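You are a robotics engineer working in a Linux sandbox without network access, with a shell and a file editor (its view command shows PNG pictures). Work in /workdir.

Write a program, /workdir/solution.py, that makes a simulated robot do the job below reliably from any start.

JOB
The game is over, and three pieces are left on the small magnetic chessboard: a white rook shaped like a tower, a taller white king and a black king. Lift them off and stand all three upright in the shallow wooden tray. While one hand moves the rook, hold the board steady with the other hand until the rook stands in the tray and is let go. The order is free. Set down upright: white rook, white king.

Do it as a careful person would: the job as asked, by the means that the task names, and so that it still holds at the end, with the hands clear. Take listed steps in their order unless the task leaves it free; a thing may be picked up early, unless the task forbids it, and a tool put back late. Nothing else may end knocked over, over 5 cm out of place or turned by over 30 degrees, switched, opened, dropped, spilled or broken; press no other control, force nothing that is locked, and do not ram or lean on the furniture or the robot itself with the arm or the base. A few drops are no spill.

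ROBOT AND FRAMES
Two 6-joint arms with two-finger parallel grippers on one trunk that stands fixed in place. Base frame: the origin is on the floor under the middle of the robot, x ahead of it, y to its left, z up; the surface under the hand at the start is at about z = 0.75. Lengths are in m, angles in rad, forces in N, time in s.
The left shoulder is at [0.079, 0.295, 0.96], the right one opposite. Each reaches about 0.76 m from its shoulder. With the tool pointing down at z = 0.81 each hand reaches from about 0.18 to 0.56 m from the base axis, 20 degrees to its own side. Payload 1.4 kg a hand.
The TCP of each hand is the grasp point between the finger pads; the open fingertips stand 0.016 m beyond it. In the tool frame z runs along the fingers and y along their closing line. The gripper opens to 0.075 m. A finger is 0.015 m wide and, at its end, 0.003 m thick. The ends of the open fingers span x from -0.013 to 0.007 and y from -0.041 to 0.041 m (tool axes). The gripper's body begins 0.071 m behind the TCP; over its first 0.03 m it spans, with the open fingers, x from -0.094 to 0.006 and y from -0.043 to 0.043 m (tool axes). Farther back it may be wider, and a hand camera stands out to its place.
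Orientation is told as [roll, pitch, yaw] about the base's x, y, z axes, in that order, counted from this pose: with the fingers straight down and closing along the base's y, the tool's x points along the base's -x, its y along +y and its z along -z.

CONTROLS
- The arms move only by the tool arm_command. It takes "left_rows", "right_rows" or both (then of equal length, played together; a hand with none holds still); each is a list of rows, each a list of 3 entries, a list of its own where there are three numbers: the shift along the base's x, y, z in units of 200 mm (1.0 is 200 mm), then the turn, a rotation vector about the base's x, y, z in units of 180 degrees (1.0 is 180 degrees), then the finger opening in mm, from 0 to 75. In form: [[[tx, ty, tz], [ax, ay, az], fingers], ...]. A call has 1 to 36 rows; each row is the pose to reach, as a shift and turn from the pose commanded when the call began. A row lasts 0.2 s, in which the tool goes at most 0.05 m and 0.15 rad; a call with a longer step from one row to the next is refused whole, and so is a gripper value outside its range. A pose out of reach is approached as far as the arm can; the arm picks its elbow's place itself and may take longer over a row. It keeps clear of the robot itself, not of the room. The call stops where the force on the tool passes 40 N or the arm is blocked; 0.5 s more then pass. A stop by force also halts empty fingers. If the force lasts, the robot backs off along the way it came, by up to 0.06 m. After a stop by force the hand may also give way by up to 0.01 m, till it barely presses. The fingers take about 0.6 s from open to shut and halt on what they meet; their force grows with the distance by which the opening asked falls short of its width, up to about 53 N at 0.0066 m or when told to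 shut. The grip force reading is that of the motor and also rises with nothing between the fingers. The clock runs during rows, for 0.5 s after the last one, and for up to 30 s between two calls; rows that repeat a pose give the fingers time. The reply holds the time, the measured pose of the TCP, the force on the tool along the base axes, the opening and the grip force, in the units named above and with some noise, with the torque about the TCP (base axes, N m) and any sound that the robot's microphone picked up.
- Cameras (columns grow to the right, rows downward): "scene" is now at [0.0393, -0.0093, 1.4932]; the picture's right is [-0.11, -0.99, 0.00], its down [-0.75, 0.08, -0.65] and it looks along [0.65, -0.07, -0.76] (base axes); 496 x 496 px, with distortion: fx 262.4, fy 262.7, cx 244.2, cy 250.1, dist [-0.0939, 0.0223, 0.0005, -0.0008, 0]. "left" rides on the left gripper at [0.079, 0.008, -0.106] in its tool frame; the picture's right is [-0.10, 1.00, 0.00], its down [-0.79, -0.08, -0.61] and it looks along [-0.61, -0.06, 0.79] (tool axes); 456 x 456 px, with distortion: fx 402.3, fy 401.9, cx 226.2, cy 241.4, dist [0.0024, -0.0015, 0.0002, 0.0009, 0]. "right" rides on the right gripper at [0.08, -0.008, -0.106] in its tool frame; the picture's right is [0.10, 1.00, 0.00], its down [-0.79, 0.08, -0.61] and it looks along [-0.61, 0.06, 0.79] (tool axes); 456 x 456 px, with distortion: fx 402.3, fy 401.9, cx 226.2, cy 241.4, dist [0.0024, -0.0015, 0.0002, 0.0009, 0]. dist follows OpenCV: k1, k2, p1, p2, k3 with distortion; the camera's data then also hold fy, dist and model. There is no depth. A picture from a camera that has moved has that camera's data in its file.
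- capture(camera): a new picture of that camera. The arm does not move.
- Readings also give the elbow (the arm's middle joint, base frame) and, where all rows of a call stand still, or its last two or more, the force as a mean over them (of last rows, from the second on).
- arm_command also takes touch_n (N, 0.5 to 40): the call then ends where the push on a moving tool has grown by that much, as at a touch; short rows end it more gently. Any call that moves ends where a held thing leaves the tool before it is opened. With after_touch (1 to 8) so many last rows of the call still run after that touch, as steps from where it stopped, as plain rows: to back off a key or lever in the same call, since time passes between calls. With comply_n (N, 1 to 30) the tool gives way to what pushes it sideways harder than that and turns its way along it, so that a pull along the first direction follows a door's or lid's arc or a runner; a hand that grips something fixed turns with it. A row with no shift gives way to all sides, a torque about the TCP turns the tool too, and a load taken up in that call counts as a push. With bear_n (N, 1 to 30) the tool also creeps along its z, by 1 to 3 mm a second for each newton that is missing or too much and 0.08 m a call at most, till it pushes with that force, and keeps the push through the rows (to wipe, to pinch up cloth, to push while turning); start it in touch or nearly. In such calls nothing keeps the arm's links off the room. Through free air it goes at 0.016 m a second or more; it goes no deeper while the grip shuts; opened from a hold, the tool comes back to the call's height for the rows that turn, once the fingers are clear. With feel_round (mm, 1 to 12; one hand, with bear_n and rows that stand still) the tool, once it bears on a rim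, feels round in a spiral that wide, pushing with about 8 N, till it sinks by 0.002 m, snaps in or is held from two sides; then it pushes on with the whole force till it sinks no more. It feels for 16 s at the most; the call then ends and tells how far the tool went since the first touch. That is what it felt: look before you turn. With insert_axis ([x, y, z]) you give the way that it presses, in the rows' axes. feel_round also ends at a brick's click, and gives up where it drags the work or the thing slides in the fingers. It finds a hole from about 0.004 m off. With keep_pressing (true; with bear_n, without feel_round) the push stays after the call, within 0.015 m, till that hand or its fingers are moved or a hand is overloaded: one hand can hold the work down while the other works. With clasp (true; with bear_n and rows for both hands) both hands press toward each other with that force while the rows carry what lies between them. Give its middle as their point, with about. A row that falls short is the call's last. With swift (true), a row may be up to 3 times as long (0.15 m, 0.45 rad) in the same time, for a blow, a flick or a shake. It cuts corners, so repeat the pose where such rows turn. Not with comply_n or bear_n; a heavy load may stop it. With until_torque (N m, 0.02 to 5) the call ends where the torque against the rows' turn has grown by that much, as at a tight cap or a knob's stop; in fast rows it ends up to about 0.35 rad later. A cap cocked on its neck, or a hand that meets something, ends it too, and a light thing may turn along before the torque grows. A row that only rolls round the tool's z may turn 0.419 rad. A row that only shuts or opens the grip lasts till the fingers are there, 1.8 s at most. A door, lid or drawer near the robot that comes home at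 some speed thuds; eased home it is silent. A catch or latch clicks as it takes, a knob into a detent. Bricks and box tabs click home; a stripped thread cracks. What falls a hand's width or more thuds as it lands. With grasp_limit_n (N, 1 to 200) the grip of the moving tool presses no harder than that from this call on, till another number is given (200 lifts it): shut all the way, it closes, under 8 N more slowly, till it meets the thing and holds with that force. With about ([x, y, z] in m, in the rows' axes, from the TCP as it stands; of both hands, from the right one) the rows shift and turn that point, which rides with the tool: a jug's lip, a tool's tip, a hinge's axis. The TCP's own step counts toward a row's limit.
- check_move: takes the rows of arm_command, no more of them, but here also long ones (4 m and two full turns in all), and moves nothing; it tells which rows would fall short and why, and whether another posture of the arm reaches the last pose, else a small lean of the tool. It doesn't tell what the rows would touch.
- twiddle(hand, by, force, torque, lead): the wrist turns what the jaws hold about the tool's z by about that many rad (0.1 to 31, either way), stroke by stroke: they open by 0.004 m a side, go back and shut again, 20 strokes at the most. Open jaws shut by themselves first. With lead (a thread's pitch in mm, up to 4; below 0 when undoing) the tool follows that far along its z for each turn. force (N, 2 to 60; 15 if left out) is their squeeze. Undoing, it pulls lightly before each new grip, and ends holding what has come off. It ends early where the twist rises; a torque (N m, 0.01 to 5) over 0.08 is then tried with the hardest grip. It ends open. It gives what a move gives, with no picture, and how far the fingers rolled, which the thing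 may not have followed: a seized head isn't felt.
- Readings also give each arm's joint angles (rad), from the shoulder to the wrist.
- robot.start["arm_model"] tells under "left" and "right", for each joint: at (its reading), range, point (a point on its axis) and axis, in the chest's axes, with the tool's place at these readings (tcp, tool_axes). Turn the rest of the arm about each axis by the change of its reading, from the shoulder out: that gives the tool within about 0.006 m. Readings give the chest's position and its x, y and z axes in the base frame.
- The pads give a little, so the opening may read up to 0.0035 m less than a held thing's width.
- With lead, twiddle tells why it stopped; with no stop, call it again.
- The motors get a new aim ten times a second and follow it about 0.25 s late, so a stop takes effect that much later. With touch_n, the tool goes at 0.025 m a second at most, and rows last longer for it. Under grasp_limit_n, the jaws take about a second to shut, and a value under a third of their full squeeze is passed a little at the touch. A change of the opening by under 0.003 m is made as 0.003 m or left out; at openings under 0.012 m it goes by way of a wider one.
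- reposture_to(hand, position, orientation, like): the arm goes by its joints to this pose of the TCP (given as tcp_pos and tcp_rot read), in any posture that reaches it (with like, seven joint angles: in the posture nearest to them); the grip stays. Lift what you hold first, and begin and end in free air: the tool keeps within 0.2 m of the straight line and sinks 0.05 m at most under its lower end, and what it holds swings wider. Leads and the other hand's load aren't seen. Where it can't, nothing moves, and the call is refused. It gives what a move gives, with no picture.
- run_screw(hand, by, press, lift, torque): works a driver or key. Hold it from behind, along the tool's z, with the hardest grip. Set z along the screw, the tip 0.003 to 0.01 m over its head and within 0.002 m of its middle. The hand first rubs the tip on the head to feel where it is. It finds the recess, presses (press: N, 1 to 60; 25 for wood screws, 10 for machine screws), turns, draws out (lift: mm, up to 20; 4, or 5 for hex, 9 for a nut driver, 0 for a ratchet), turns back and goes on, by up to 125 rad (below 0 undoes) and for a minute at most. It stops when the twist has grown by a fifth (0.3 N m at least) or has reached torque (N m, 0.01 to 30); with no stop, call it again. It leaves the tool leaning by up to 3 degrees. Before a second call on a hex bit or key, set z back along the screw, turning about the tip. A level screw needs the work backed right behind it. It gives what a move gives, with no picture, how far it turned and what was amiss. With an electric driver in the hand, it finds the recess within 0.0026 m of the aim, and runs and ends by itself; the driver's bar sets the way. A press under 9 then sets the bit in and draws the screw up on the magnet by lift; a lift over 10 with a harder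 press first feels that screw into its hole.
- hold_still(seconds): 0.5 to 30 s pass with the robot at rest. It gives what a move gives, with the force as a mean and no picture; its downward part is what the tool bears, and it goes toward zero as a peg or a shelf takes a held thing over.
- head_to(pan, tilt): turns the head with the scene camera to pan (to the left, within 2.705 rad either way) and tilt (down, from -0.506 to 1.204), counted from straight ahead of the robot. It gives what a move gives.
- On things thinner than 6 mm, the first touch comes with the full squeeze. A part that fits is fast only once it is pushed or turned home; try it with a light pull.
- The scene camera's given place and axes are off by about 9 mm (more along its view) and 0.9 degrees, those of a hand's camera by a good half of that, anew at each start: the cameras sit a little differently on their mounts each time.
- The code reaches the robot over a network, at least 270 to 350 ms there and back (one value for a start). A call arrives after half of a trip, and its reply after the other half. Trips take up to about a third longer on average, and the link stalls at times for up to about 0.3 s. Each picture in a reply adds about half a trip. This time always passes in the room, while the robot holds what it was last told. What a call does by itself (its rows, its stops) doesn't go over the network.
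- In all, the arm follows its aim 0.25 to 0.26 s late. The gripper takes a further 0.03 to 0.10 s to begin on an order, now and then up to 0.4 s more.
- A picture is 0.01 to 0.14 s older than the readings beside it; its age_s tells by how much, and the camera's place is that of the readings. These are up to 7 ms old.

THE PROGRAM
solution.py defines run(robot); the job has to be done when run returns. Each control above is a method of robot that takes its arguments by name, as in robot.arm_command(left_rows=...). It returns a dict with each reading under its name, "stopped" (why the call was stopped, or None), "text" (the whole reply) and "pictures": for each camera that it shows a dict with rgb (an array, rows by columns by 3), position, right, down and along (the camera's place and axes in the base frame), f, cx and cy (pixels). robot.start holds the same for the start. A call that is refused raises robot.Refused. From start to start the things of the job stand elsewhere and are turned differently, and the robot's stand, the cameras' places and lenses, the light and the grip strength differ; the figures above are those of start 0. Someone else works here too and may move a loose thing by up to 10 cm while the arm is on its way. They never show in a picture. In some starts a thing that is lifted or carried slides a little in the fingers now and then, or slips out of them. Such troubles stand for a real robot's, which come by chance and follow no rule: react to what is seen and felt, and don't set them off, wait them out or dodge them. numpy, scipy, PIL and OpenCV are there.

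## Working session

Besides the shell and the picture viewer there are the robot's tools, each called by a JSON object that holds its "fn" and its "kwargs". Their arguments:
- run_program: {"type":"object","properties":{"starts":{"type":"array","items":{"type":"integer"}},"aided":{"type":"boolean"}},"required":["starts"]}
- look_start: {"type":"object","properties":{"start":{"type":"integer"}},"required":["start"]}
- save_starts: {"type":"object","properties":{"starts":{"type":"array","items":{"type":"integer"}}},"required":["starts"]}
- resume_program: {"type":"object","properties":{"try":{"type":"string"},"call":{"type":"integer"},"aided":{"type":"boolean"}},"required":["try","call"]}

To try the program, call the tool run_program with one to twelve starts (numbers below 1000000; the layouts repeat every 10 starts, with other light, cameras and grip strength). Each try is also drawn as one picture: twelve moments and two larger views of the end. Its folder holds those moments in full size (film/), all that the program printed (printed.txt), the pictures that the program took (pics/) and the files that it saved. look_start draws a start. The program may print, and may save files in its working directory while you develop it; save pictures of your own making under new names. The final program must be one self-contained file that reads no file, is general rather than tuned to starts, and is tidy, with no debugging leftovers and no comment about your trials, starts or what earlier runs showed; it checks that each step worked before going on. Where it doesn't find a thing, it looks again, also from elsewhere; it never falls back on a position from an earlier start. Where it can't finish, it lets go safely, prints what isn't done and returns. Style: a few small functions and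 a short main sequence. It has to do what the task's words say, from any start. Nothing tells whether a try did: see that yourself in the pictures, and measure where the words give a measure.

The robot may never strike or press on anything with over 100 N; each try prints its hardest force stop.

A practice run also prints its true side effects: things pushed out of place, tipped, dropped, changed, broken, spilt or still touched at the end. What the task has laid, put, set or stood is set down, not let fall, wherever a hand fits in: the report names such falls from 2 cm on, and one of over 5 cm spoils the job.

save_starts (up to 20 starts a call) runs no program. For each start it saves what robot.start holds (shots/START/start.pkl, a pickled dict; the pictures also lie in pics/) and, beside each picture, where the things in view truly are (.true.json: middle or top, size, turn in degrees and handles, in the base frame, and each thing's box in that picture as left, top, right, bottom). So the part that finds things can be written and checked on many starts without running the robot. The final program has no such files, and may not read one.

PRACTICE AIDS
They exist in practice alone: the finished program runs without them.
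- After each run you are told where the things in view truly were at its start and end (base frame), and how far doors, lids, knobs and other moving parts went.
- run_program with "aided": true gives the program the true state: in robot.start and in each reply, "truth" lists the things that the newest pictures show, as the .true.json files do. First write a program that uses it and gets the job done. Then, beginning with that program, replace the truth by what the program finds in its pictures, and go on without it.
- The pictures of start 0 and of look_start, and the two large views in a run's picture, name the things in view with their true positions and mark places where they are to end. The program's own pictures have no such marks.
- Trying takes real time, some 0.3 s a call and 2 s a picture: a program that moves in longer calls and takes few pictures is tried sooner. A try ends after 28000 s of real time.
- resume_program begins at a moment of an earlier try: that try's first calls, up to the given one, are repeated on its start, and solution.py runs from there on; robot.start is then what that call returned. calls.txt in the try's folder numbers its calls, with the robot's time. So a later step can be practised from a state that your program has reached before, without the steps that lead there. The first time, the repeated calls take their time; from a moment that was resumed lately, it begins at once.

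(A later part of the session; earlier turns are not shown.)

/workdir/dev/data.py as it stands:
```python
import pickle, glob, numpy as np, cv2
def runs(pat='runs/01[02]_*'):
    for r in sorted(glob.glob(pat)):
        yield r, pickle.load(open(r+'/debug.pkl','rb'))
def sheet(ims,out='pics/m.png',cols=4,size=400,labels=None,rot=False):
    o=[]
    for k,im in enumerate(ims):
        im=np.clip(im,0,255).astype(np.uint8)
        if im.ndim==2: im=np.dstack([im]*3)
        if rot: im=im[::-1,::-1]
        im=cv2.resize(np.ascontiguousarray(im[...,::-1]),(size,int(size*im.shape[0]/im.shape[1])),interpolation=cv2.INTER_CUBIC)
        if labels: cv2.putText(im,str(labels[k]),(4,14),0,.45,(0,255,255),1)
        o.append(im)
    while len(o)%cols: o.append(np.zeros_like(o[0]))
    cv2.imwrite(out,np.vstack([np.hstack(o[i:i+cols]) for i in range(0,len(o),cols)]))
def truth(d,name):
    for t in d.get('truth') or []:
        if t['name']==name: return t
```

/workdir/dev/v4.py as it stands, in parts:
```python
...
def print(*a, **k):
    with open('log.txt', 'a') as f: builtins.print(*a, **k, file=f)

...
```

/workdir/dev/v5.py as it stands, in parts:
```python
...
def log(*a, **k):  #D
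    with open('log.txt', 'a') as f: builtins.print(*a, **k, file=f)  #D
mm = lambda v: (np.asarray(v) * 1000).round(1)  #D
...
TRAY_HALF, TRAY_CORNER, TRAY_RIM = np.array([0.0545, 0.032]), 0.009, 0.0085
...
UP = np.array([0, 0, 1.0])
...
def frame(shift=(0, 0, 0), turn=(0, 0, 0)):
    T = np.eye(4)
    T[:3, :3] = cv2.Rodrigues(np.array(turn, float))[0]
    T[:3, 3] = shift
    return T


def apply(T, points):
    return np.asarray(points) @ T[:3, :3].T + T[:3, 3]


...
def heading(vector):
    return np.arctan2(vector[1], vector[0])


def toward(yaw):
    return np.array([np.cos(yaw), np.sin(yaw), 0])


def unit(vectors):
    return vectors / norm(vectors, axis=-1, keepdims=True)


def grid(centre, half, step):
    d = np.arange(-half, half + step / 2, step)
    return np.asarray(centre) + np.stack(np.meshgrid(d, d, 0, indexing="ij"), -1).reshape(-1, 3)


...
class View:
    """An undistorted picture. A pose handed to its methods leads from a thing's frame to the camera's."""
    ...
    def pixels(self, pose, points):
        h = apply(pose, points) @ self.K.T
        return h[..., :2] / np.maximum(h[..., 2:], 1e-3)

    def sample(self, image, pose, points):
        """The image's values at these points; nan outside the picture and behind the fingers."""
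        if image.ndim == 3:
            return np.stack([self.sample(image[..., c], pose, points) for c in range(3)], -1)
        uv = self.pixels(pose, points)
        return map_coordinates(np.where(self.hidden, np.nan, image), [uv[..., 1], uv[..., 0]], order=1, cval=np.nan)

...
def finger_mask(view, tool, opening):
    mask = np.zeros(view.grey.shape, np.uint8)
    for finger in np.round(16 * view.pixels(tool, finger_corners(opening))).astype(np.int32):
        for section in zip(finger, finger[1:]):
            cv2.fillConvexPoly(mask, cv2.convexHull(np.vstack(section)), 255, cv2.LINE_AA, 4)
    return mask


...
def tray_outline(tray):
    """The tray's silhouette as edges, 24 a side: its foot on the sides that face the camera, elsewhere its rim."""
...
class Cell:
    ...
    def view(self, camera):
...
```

```bash
cd /workdir && for s in 22 24 41; do echo == $s; grep -E "tray|TROUBLE|PICK|PLACE|stands|grip|pieces" runs/015_start$s/log.txt | cut -c1-170 | head -40; done
cat > dev/t33.py <<'EOF'
import sys; sys.path.insert(0,'dev')
from data import *
import v5
from v5 import *
v5.log=lambda *a,**k: None
ims=[];lab=[]
for s in (22,24,41):
    D=pickle.load(open(f'runs/015_start{s}/debug.pkl','rb'));n=0
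    for k,d in enumerate(D):
        if d.get('tag') in ('approach/place','stands_in_tray/place') or (d.get('tag','').endswith(('approach','stands_in_tray')) and d.get('thing')!='board'):
            if s!=41 and 'seen' in d: continue
            v=View(d['picture']); im=v.rgb.copy()
            g=d['mount']@inv(d['pose'])@d['things']['tray']
            for p in v.pixels(g,tray_outline(g)[0]): cv2.circle(im,tuple(int(x) for x in p),1,(0,255,0),-1)
            if 'seen' in d:
                for p in v.pixels(d['seen'],tray_outline(d['seen'])[0]): cv2.circle(im,tuple(int(x) for x in p),1,(0,0,255),-1)
            ims.append(im); lab.append(f'{s} {k} '+d['tag']); n+=1
            if n==4: break
sheet(ims,labels=lab)
EOF
python dev/t33.py
```

```text
== 22
   TRUTH wooden piece tray [490.  21. 757. -36.   0.]
pieces {'white king': (1.03, [-7.2, -23.2]), 'black king': (0.25, [-8.0, -54.4]), 'white rook': (0.85, [-54.0, -53.2])} [2.03, 2.14]
PICK white rook right 40.0
  right grip 0 0.0059 18.2 [-0.4 -0.4 -1.6]
PLACE white rook [28.  0.  0.]
[tray [21 20 19  0]/91]   sight right tray dz 1.1 [0. 0.] moved [-4.7 -2.9] 3.5 crept 0.4
[tray [22 24  1  0]/65]   sight right tray dz -0.0 [0. 0.] moved [2.1 0.7] 0.1 crept 1.0
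  right grip 18 0.0179 0.0 [0.1 0.  0. ]
[tray [21 24  1  0]/62]   sight right tray dz -0.0 [ 0. -0.] moved [-0.1  0.9] 0.1 crept 0.7
   stands white rook 0.8 [28.  -0.6  0. ]
PICK black king right 49.0
  right grip 0 0.0035 19.0 [-1.4 -0.8 -1.8]
PLACE black king [0. 0. 0.]
[tray [ 8 19 15  0]/96][tray [ 9 19 15  0]/96]   no sight of tray
TROUBLE black king the tray is not where it was
  right grip 18 0.0175 0.0 [-0.4 -0.3 -0.3]
pieces {'black king': (0.29, [-6.4, -54.8]), 'white king': (1.02, [-7.2, -22.8])} [1.31, 1.31]
PICK black king right 49.0
  right grip 0 0.0035 18.2 [-1.2 -1.3 -1.5]
PLACE black king [0. 0. 0.]
[tray [ 8 19 13  0]/96][tray [ 7 19 13  0]/96]   no sight of tray
TROUBLE black king the tray is not where it was
  right grip 18 0.0175 0.2 [-0.2  0.   0. ]
pieces {'black king': (0.29, [-6.8, -53.6]), 'white king': (1.05, [-7.2, -23.2])} [1.34, 1.34]
PICK black king right 50.0
  right grip 0 0.0035 17.8 [-0.3 -0.6 -1.1]
PLACE black king [0. 0. 0.]
[tray [10 19 14  0]/96][tray [ 8 19 15  0]/96]   no sight of tray
TROUBLE black king the tray is not where it was
  right grip 18 0.0175 0.1 [ 0.1 -0.4  0. ]
pieces {'black king': (0.3, [-6.4, -51.2]), 'white king': (1.03, [-7.2, -22.8])} [1.33, 1.33]
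PICK black king right 51.0
  right grip 0 0.0035 18.2 [ 0.2 -0.2 -0.4]
PLACE black king [0. 0. 0.]
[tray [ 9 18 14  0]/96][tray [ 9 18 14  0]/96]   no sight of tray
TROUBLE black king the tray is not where it was
  right grip 18 0.0175 0.0 [-1.9 -0.8 -4.2]
PICK white king left 45.0
  left grip 0 0.0035 21.3 [ 1.  -0.1  1.4]
PLACE white king [0. 0. 0.]
== 24
   TRUTH wooden piece tray [ 423. -241.  757.  -13.    0.]
pieces {'white king': (1.09, [-7.6, -23.2]), 'black king': (0.27, [-8.0, -54.4]), 'white rook': (0.43, [-54.4, -54.0])} [1.67, 1.8]
PICK white rook right 30.0
  right grip 0 0.0059 21.8 [ 0.7 -0.4  0.7]
PLACE white rook [28.  0.  0.]
[tray [ 5 23  0 11]/56][tray [ 5 23  0 11]/56]   no sight of tray
TROUBLE white rook the tray is not where it was
  right grip 18 0.0181 0.1 [-0.8 -0.5 -0.2]
pieces {'white king': (1.1, [-7.2, -23.2]), 'black king': (0.72, [-34.4, 64.0]), 'white rook': (0.46, [2.0, -20.0])} [2.14, 2.28]
PICK white rook right 32.0
  right grip 0 0.0035 16.8 [ 0.6 -0.9  0. ]
PLACE white rook [28.  0.  0.]
[tray [ 9 24  1  8]/57][tray [ 0 21  1  8]/63]   no sight of tray
TROUBLE white rook the tray is not where it was
  right grip 18 0.0184 0.0 [-0.1  0.2  0. ]
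pieces {'white king': (1.1, [-5.2, -24.0]), 'black king': (0.68, [-34.8, 64.0]), 'white rook': (0.48, [4.0, -20.4])} [2.11, 2.26]
PICK white rook right 33.0
TROUBLE white rook stopped in row 3 (right hand): the held thing left the tool; the commanded pose is now the measured one
  right grip 21 0.0211 0.0 [-0.1  0.2  0. ]
pieces {'white rook': (0.54, [-26.0, -22.0]), 'black king': (0.27, [-8.0, -54.4]), 'white king': (0.45, [-52.4, -53.2])} [1.26, 1.22]
PICK white rook right 30.0
  right grip 0 0.0035 16.1 [1.  0.5 0.1]
PLACE white rook [28.  0.  0.]
[tray [10 24  0 11]/57]   sight right tray dz 0.1 [0. 0.] moved [-5.1 -0.8] -2.3 crept 0.7
[tray [17 21  0  3]/56]   sight right tray dz -0.0 [0. 0.] moved [ 0.4 -1.2] 0.1 crept 0.3
  right grip 18 0.0175 0.1 [0.1 0.1 0. ]
[tray [22 20  0  3]/54]   sight right tray dz 0.0 [0. 0.] moved [ 0.3 -0.1] 0.2 crept 0.3
   stands white rook 0.51 [16.  -4.8  0. ]
PICK black king right 30.0
  right grip 0 0.0035 17.2 [-0.1  0.2  0.2]
PLACE black king [-28.   0.   0.]
[tray [ 1 14 14 12]/81]   sight right tray dz 0.9 [-0.  0.] moved [0.8 4.1] -0.3 crept 0.3
[tray [ 2 16  6 16]/82][tray [ 2 16  6 15]/82]   no sight of tray
  right grip 18 0.0175 0.0 [ 0.1 -0.2  0. ]
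[tray [ 5 24 12 14]/80]   sight right tray dz -0.6 [0. 0.] moved [ 0.2 -0.4] 0.6 crept 0.2
   stands black king 1.0 [-28.6  -0.6   0. ]
PICK white king right 30.0
  right grip 0 0.0062 17.3 [ 0.6 -0.7 -0.1]
PLACE white king [0. 0. 0.]
[tray [ 0 14  5 11]/80][tray [ 0 16  1 12]/79]   no sight of tray
== 41
   TRUTH wooden piece tray [ 478.  -63.  757. -158.    0.]
pieces {'white rook': (0.82, [-54.0, -53.6]), 'black king': (0.23, [-8.0, -54.4]), 'white king': (0.86, [-7.2, -22.8])} [1.9, 1.77]
PICK white rook right 56.0
  right grip 0 0.0061 17.1 [1.6 0.7 1.5]
PLACE white rook [28.  0.  0.]
[tray [24 22  0  6]/70]   sight right tray dz 4.4 [0. 0.] moved [2.1 0.7] 0.2 crept 0.7
[tray [19  1  0 14]/61]   sight right tray dz -0.0 [0. 0.] moved [7.2 1.5] 0.1 crept 0.5
[tray [23  4  0  9]/59][tray [24  6  0  9]/61]   no sight of tray
  right grip 18 0.0181 0.1 [0.  0.1 0. ]
[tray [0 0 0 0]/49][tray [0 0 0 0]/29]   no sight of tray
[tray [0 0 0 0]/74][tray [0 0 0 0]/78]   no sight of tray
TROUBLE white rook the white rook does not stand in the tray
  right grip 21 0.0211 0.1 [1.  0.1 0.2]
pieces {'white king': (0.71, [-6.4, -22.0]), 'black king': (0.65, [-33.2, 64.0]), 'white rook': (0.2, [2.0, -17.6])} [1.44, 1.56]
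TROUBLE white rook the white rook is out of reach
pieces {'white king': (0.66, [-6.4, -22.0]), 'black king': (0.65, [-33.6, 62.8]), 'white rook': (0.16, [2.0, -17.2])} [1.34, 1.47]
TROUBLE white rook the white rook is not to be seen on the board
pieces {'white king': (0.74, [-6.4, -22.0]), 'black king': (0.66, [-33.2, 62.8]), 'white rook': (0.26, [2.0, -17.2])} [1.54, 1.66]
TROUBLE white rook the white rook is out of reach
PICK black king left 37.0
TROUBLE black king the black king is not where it was
  left grip 21 0.0211 0.0 [-0.1 -0.5  0.1]
pieces {'white king': (0.86, [-7.6, -22.8]), 'black king': (0.23, [-8.0, -54.4]), 'white rook': (0.11, [2.0, -25.6])} [1.05, 1.2]
PICK black king left 48.0
  left grip 0 0.0036 18.5 [-1.2  0.2 -0.9]
PLACE black king [28.  0.  0.]
[tray [16 17  0 22]/68]   sight left tray dz -4.1 [ 0. -0.] moved [-16.3   1.8] 2.3 crept 1.0
[tray [16  8  0 22]/57]   sight left tray dz 0.5 [0. 0.] moved [ 2.4 -2.6] 0.7 crept 1.0
  left grip 18 0.0175 0.0 [-0.2 -0.1  0. ]
[tray [16 11  0 21]/61]   sight left tray dz -0.6 [ 0. -0.] moved [-0.6  0.2] 0.2 crept 0.8
   stands black king 0.93 [24.4  7.8  0. ]
PICK white king left 47.0
  left grip 0 0.0034 23.4 [ 0.9 -0.2  0.4]
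PLACE white king [0. 0. 0.]
[tray [16  0 13 23]/96]   sight left tray dz -0.4 [0. 0.] moved [ 8.8 -6.9] -1.0 crept 1.6
[tray [17  0 22 24]/85]   sight left tray dz -1.3 [-0. -0.] moved [-2.6  3.7] 0.5 crept 1.8
[tray [17  0 21 24]/96]   sight left tray dz -0.3 [0. 0.] moved [-0.4 -0.6] 0.1 crept 1.2
  left grip 18 0.0184 0.0 [0.3 0.2 0.2]
[tray [17  1 21 23]/95]   sight left tray dz 0.0 [-0.  0.] moved [-0.6 -0.2] 0.0 crept 1.1
   stands white king 0.85 [-2.4  3.   0. ]
```

View /workdir/pics/m.png

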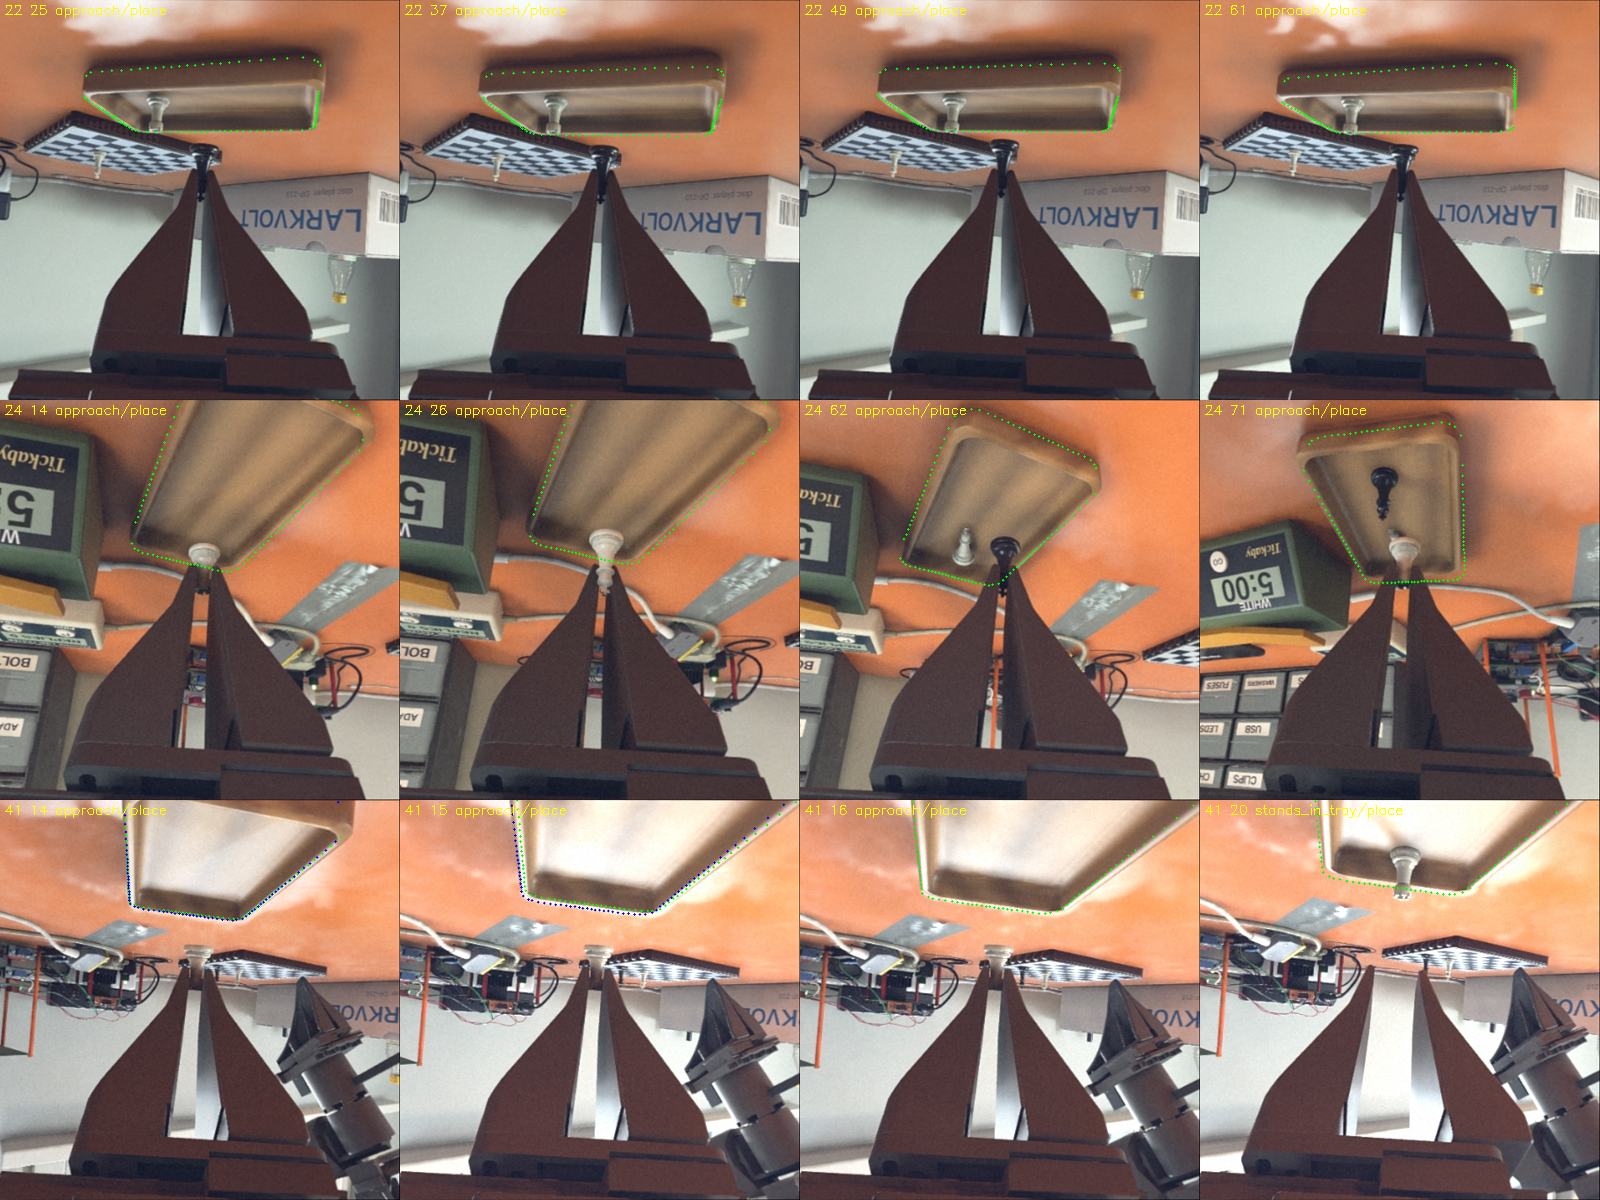

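```bash
cd /workdir && cat > dev/traydata.py <<'EOF'
import sys; sys.path.insert(0,'dev')
from data import *
import v5
from v5 import *
v5.log=lambda *a,**k: None
def load(pats=('runs/014*','runs/015*')):
    out=[]
    for pat in pats:
      for r,D in runs(pat):
        for k,d in enumerate(D):
            tag=d.get('tag','')
            if tag=='approach/place' or tag.startswith('stands_in_tray'):
                if tag=='stands_in_tray/run' and D[k-1].get('tag')==tag: continue
                v=View(d['picture']); v.hidden=cv2.dilate(finger_mask(v,d['mount'],d['now'][d['camera']+'_opening']),np.ones((7,7)))>0
                g=d['seen'] if 'seen' in d else d['mount']@inv(d['pose'])@d['things']['tray']
                out.append((f"{r.split('start')[1]}:{k}",v,g,d))
    return out
EOF
cat > dev/t34.py <<'EOF'
from traydata import *
S=load(); print(len(S)); print(truth(S[0][3],'wooden piece tray'), truth(S[0][3],'piece tray'))
ims=[];lab=[]
x,y=np.meshgrid(np.arange(-.075,.075,.0005),np.arange(-.05,.05,.0005))
for n,v,g,d in S[::4][:36]:
    ims.append(np.nan_to_num(v.sample(v.rgb,g,np.dstack([x,y,0*x+0.0095])))); lab.append(n)
sheet(ims,labels=lab,cols=6,size=280)
EOF
python dev/t34.py
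```

```text
142
{'name': 'wooden piece tray', 'centre': [0.436, -0.004, 0.757], 'size': [0.11, 0.065, 0.014], 'yaw': 105.0, 'tilt': 0, 'foot_top_z': [0.75, 0.764]} {'name': 'piece tray', 'top': [0.436, -0.004, 0.754], 'size': [0.102, 0.057], 'yaw': 105.0}
```

View /workdir/pics/m.png

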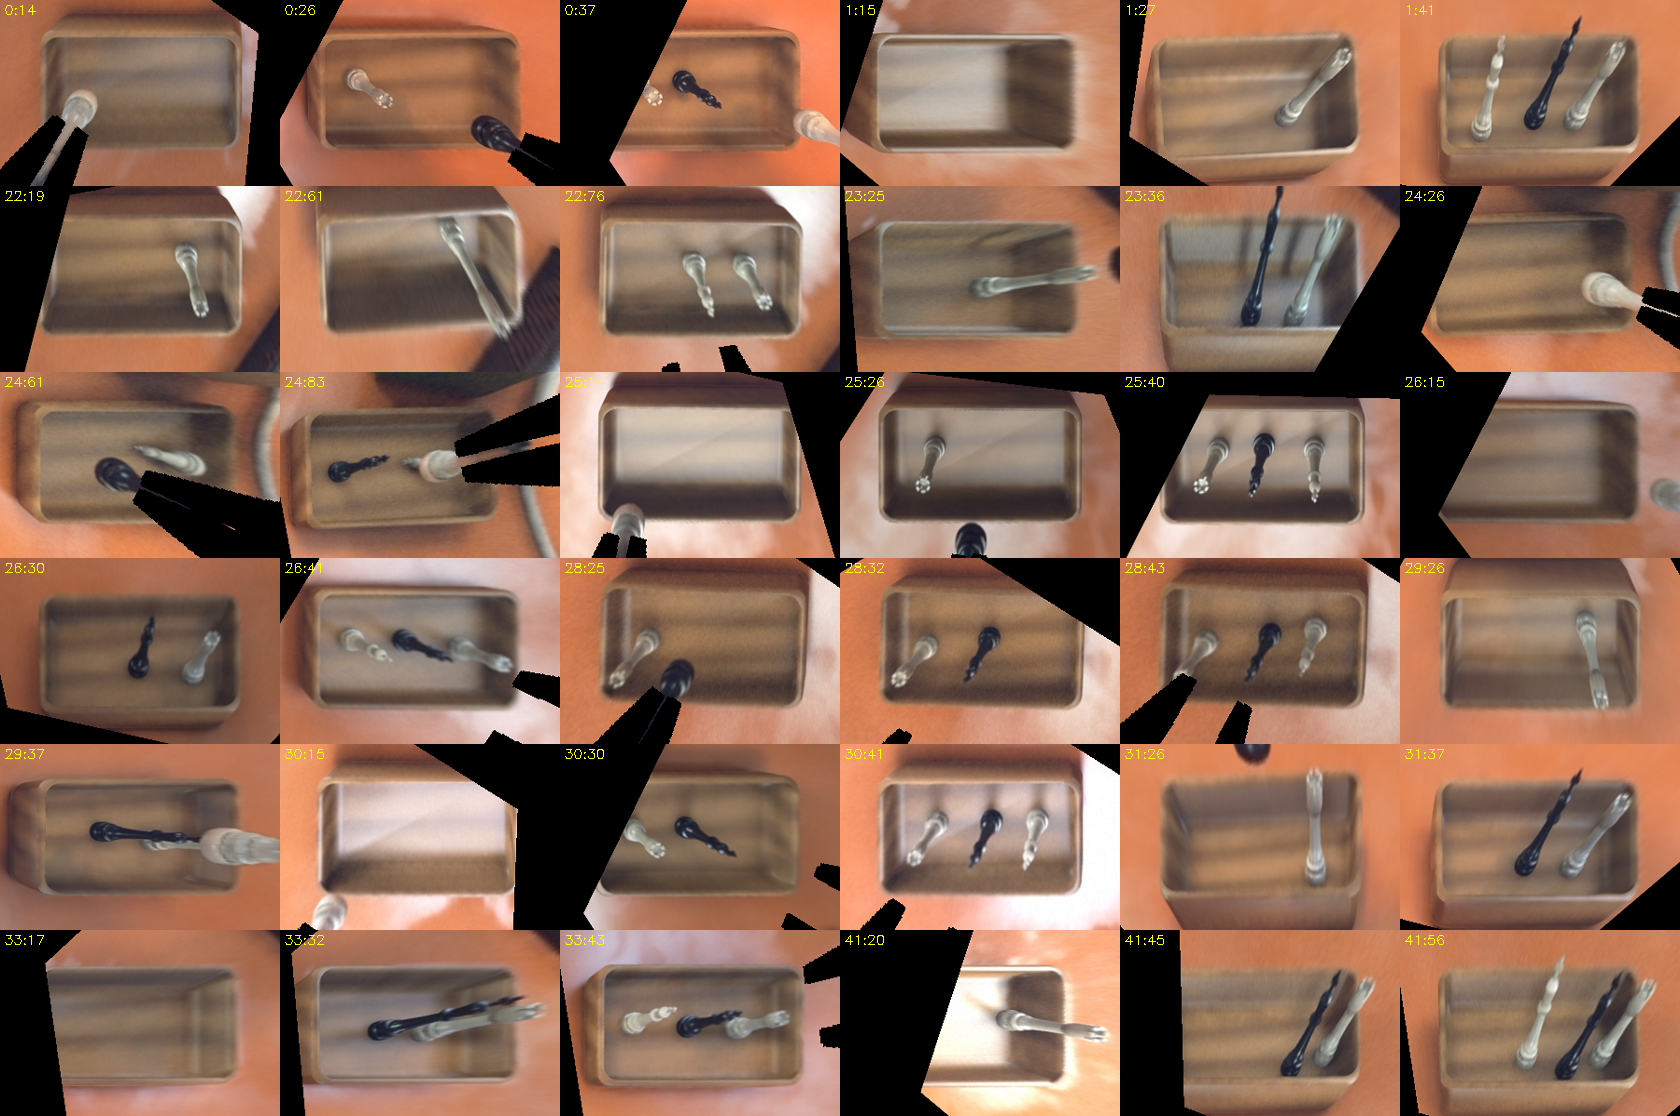

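```bash
cd /workdir && cat > dev/tray2.py <<'EOF'
from traydata import *
P=dict(inner=0.0035,zin=0.009,tone=0.12,red=0.12,wn=0.5)
def tray_edges(tray):
    ring = np.array([toward(yaw)[:2] for yaw in np.linspace(0, 2 * np.pi, 96, endpoint=False)])
    ring *= TRAY_HALF / abs(ring).max(1, keepdims=True)
    core = ring.clip(TRAY_CORNER - TRAY_HALF, TRAY_HALF - TRAY_CORNER)
    out = unit(ring - core)
    near = ((inv(tray)[:2, 3] - ring) * out).sum(1) > 0
    outer=np.c_[core + TRAY_CORNER * out, np.where(near, -0.001, TRAY_RIM)], np.c_[out, np.where(near, -1, 1)]
    inner=np.c_[core + (TRAY_CORNER-P['inner']) * out, np.full(96,P['zin'])], np.c_[out, np.where(near, -1, 1)]
    return outer, inner
def features(view):
    colour=np.log(cv2.GaussianBlur(view.rgb,(0,0),0.8)+8)
    return colour @ (1.5,-2,0.85)/P['tone'], colour.mean(2)/P['red']
def terms(view,F,tray,shifts,d):
    return np.array([np.tanh(view.sample(im,tray,p+d*a+shifts[:,None])-view.sample(im,tray,p-d*a+shifts[:,None])) for im,(p,a) in zip(F,tray_edges(tray))])
def search(view,F,tray,reach,step,turns,depths,d,guess):
    ray=inv(tray)[:3,3]/inv(tray)[2,3]
    shifts=np.vstack([grid(k*ray,reach,step) for k in depths]); options=[]
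    for turn in np.radians(turns):
        trial=tray@frame(turn=turn*UP)
        score=np.nansum(terms(view,F,trial,shifts,d),axis=(0,2))/192-((apply(inv(guess)@trial,shifts)[:,2])/0.04)**2
        options.append((score.max(),trial@frame(shifts[score.argmax()])))
    return max(options,key=lambda o:o[0])
def locate(view,guess,reach=0.03,turns=range(-12,13,4)):
    F=features(view)
    s1,tray=search(view,F,guess,reach,0.003,turns,[0],0.002,guess)
    s2,tray=search(view,F,tray,0.004,0.001,np.arange(-3,3.1,1.5),np.arange(-6,7,2)/1000,0.001,guess)
    s3,tray=search(view,F,tray,0.001,0.0005,(-1,-.5,0,.5,1),np.arange(-2,3)/1000,0.0007,guess)
    t=terms(view,F,tray,np.zeros((1,3)),0.001)[:,0]
    return tray,(s1,s2,s3),t
def draw(v,s):
    im=v.rgb.copy()
    for (p,a),c in zip(tray_edges(s),((0,255,0),(0,0,255))):
        for q in v.pixels(s,p): cv2.circle(im,tuple(int(round(x)) for x in q),1,c,-1)
    return im
if __name__=='__main__':
    import time
    S=load(); R=[]; rng=np.random.default_rng(0); t0=time.time()
    for n,v,g,d in S:
        g2=g@frame(rng.normal(0,(.005,.005,.002)),rng.normal(0,.04)*UP)
        s,sc,t=locate(v,g2)
        e=inv(g)@s
        R.append((n,v,s,np.r_[mm(e[:3,3]),np.degrees(heading(e[:,0])),sc,np.nanmean(t,1),np.isfinite(t).mean(),'seen' in d]))
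    A=np.array([r[3] for r in R]); np.set_printoptions(precision=2,suppress=True,linewidth=150)
    print((time.time()-t0)/len(S)); print(np.percentile(A,[0,5,25,50,75,95,100],axis=0))
    R.sort(key=lambda r:r[3][7]+r[3][8])
    for r in R[:12]: print(r[0],r[3])
    bad=sorted(R,key=lambda r:-norm(r[3][:3]))[:8]
    for r in bad: print(' ',r[0],r[3])
    sheet([draw(r[1],r[2])[:300] for r in R[:12]+bad],labels=[r[0] for r in R[:12]+bad])
EOF
python dev/tray2.py
```

```text
0.1716244103203357
[[-17.1  -14.6   -3.7  -12.74   0.43   0.43   0.39   0.45   0.36   0.55   0.  ]
 [ -4.8   -3.17  -1.39  -2.19   0.49   0.51   0.49   0.59   0.63   0.61   0.  ]
 [ -1.58  -0.9   -0.2   -0.82   0.58   0.59   0.58   0.77   0.69   0.71   1.  ]
 [ -0.25   0.     0.4   -0.16   0.67   0.68   0.66   0.84   0.78   0.89   1.  ]
 [  0.5    0.9    0.97   0.39   0.76   0.76   0.73   0.9    0.89   0.99   1.  ]
 [  3.6    3.97   1.99   2.09   0.84   0.84   0.82   0.96   0.98   1.     1.  ]
 [  6.8    8.7    4.8    4.22   0.91   0.92   0.91   0.98   1.     1.     1.  ]]
22:61 [ -3.7  -14.6    1.4  -12.74   0.5    0.44   0.39   0.48   0.36   1.     0.  ]
41:21 [-11.2    3.1    1.6   -0.47   0.45   0.56   0.53   0.45   0.74   0.86   0.  ]
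22:49 [-1.7   0.4  -0.2   2.75  0.61  0.64  0.66  0.58  0.69  1.    0.  ]
24:83 [ 2.5   0.9   1.3  -2.71  0.51  0.53  0.49  0.64  0.64  0.85  0.  ]
25:42 [-0.5   0.6   0.8   0.07  0.84  0.71  0.66  0.6   0.69  1.    1.  ]
25:41 [-0.3   1.4  -0.1   0.21  0.83  0.69  0.64  0.62  0.68  1.    1.  ]
33:37 [  0.1  -12.9   -1.4   -0.67   0.73   0.63   0.56   0.59   0.72   1.     1.  ]
30:19 [-3.6   3.5  -2.2   2.64  0.49  0.51  0.5   0.8   0.51  0.78  1.  ]
24:95 [-5.7   1.2  -0.4   1.8   0.43  0.57  0.52  0.63  0.69  0.86  0.  ]
25:14 [-0.5   1.3   0.   -0.85  0.68  0.65  0.61  0.71  0.63  0.94  1.  ]
41:57 [-4.9  -1.1  -2.3   1.72  0.5   0.63  0.61  0.57  0.77  0.89  0.  ]
22:25 [-1.6   0.7  -0.3  -0.96  0.57  0.68  0.69  0.58  0.77  1.    0.  ]
  24:71 [-17.1   -1.1    1.3   -0.46   0.44   0.55   0.51   0.69   0.75   0.76   0.  ]
  22:61 [ -3.7  -14.6    1.4  -12.74   0.5    0.44   0.39   0.48   0.36   1.     0.  ]
  33:37 [  0.1  -12.9   -1.4   -0.67   0.73   0.63   0.56   0.59   0.72   1.     1.  ]
  41:21 [-11.2    3.1    1.6   -0.47   0.45   0.56   0.53   0.45   0.74   0.86   0.  ]
  22:19 [ 3.7   8.7  -3.7   0.79  0.72  0.64  0.58  0.61  0.78  0.9   1.  ]
  28:26 [ 5.5  -5.5   4.8   1.14  0.56  0.63  0.61  0.79  0.62  0.9   1.  ]
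  23:15 [ 6.8   0.3  -1.7  -0.68  0.49  0.55  0.55  0.94  0.83  0.65  1.  ]
  41:50 [-1.6   6.6   1.6  -1.16  0.82  0.78  0.72  0.8   0.8   1.    1.  ]
```

View /workdir/pics/m.png

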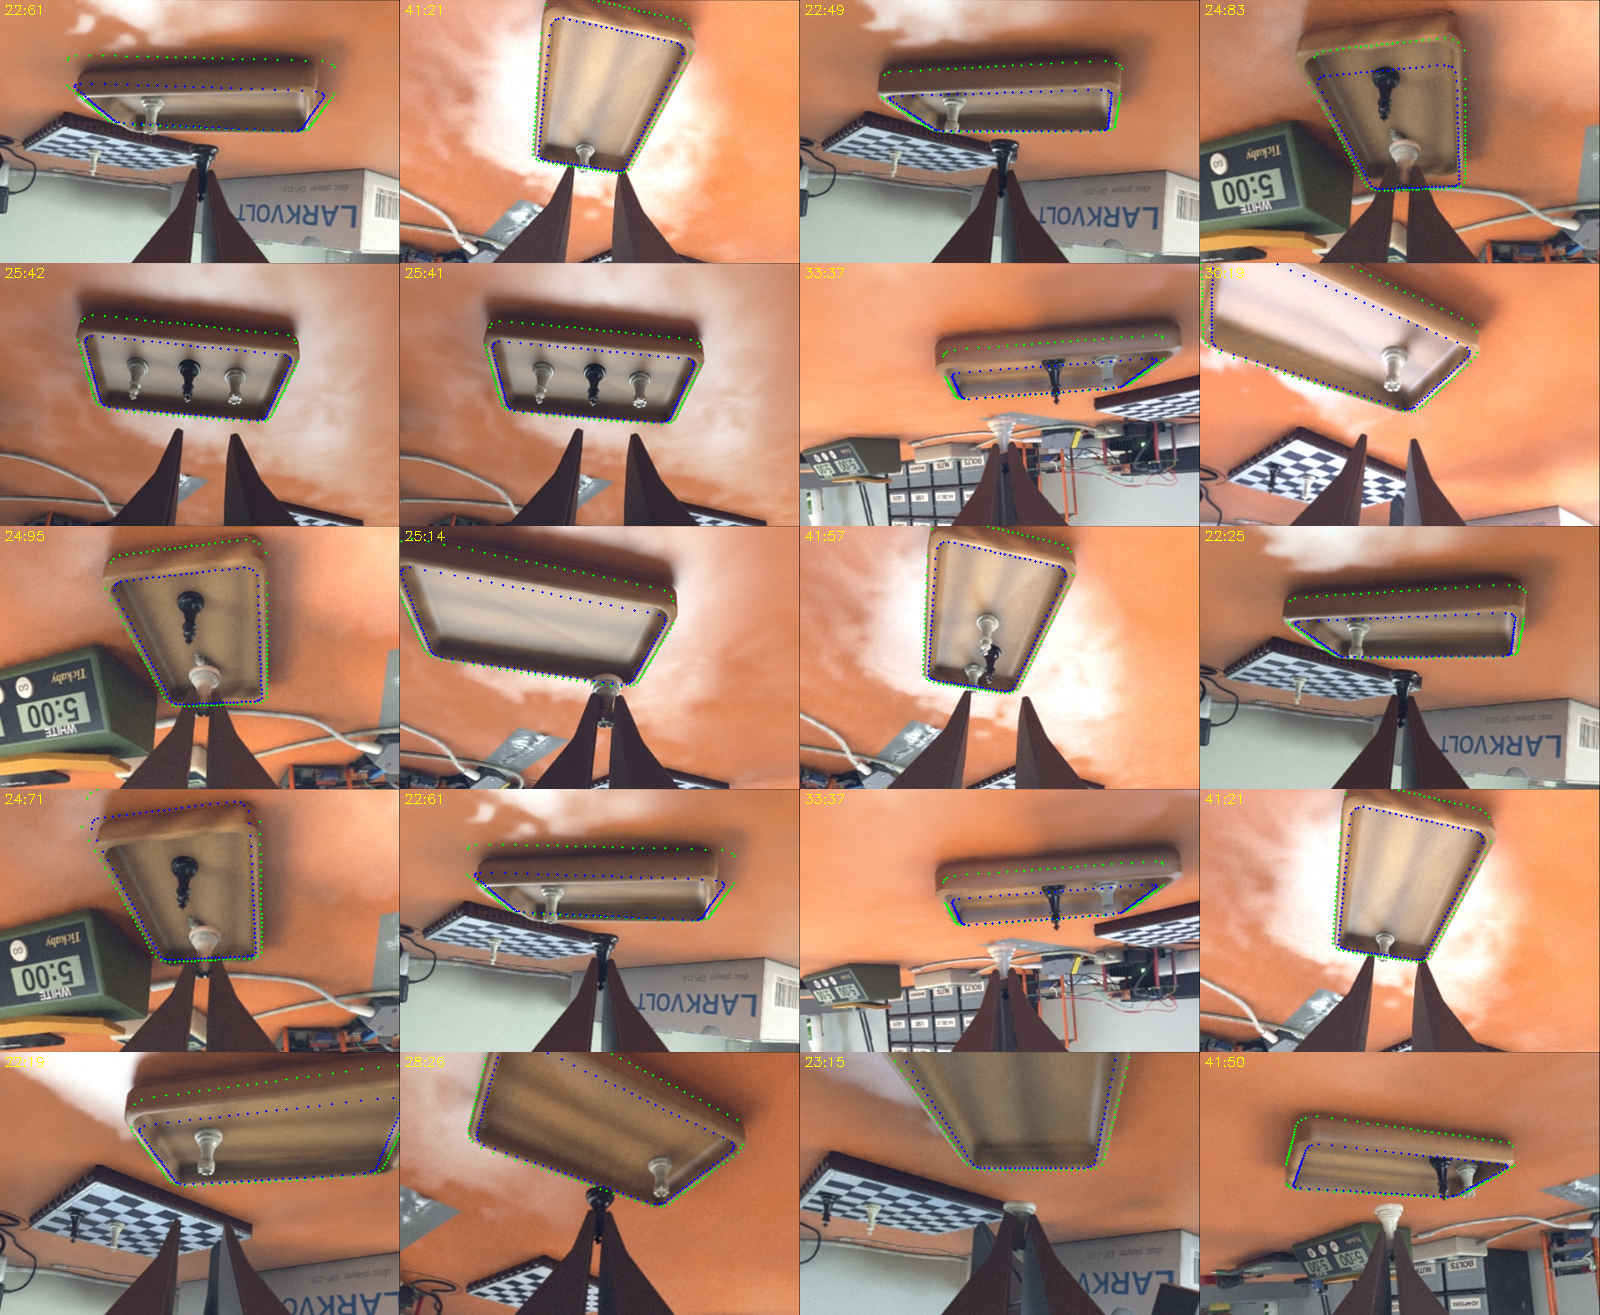

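```bash
cd /workdir && cat > dev/t35.py <<'EOF'
from tray2 import *
from multiprocessing import Pool
S=load()
def heavy(i):
    n,v,g,d=S[i]; F=features(v); best=[]
    for turn in range(-18,19,3):
        for dep in (-.004,0,.004):
            s1,tray=search(v,F,g,0.018,0.002,[turn],[dep],0.0015,g)
            best.append((s1,tray))
    best.sort(key=lambda b:-b[0]); out=[]
    for _,tray in best[:6]:
        s2,tray=search(v,F,tray,0.003,0.001,np.arange(-2,2.1,1),np.arange(-4,5,2)/1000,0.001,g)
        out.append(search(v,F,tray,0.001,0.0005,(-1,-.5,0,.5,1),np.arange(-2,3)/1000,0.0007,g))
    return max(out,key=lambda b:b[0])
if __name__=='__main__':
    with Pool(4) as p: R=p.map(heavy,range(len(S)))
    pickle.dump({s[0]:r[1] for s,r in zip(S,R)},open('dev/traygt.pkl','wb'))
    o=np.argsort([-norm((inv(s[2])@r[1])[:3,3]) for s,r in zip(S,R)])[:12]
    o=list(o)+[i for i,s in enumerate(S) if s[0] in('24:71','24:83','33:37','22:19','22:61','24:95','28:26','30:19') and i not in o]
    sheet([draw(S[i][1],R[i][1])[:250] for i in o],labels=[S[i][0]+' %.2f '%R[i][0]+str(mm((inv(S[i][2])@R[i][1])[:3,3])) for i in o])
EOF
nproc; time python dev/t35.py
```

```text
2
real	1m0.277s
user	1m48.236s
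sys	0m0.683s
```

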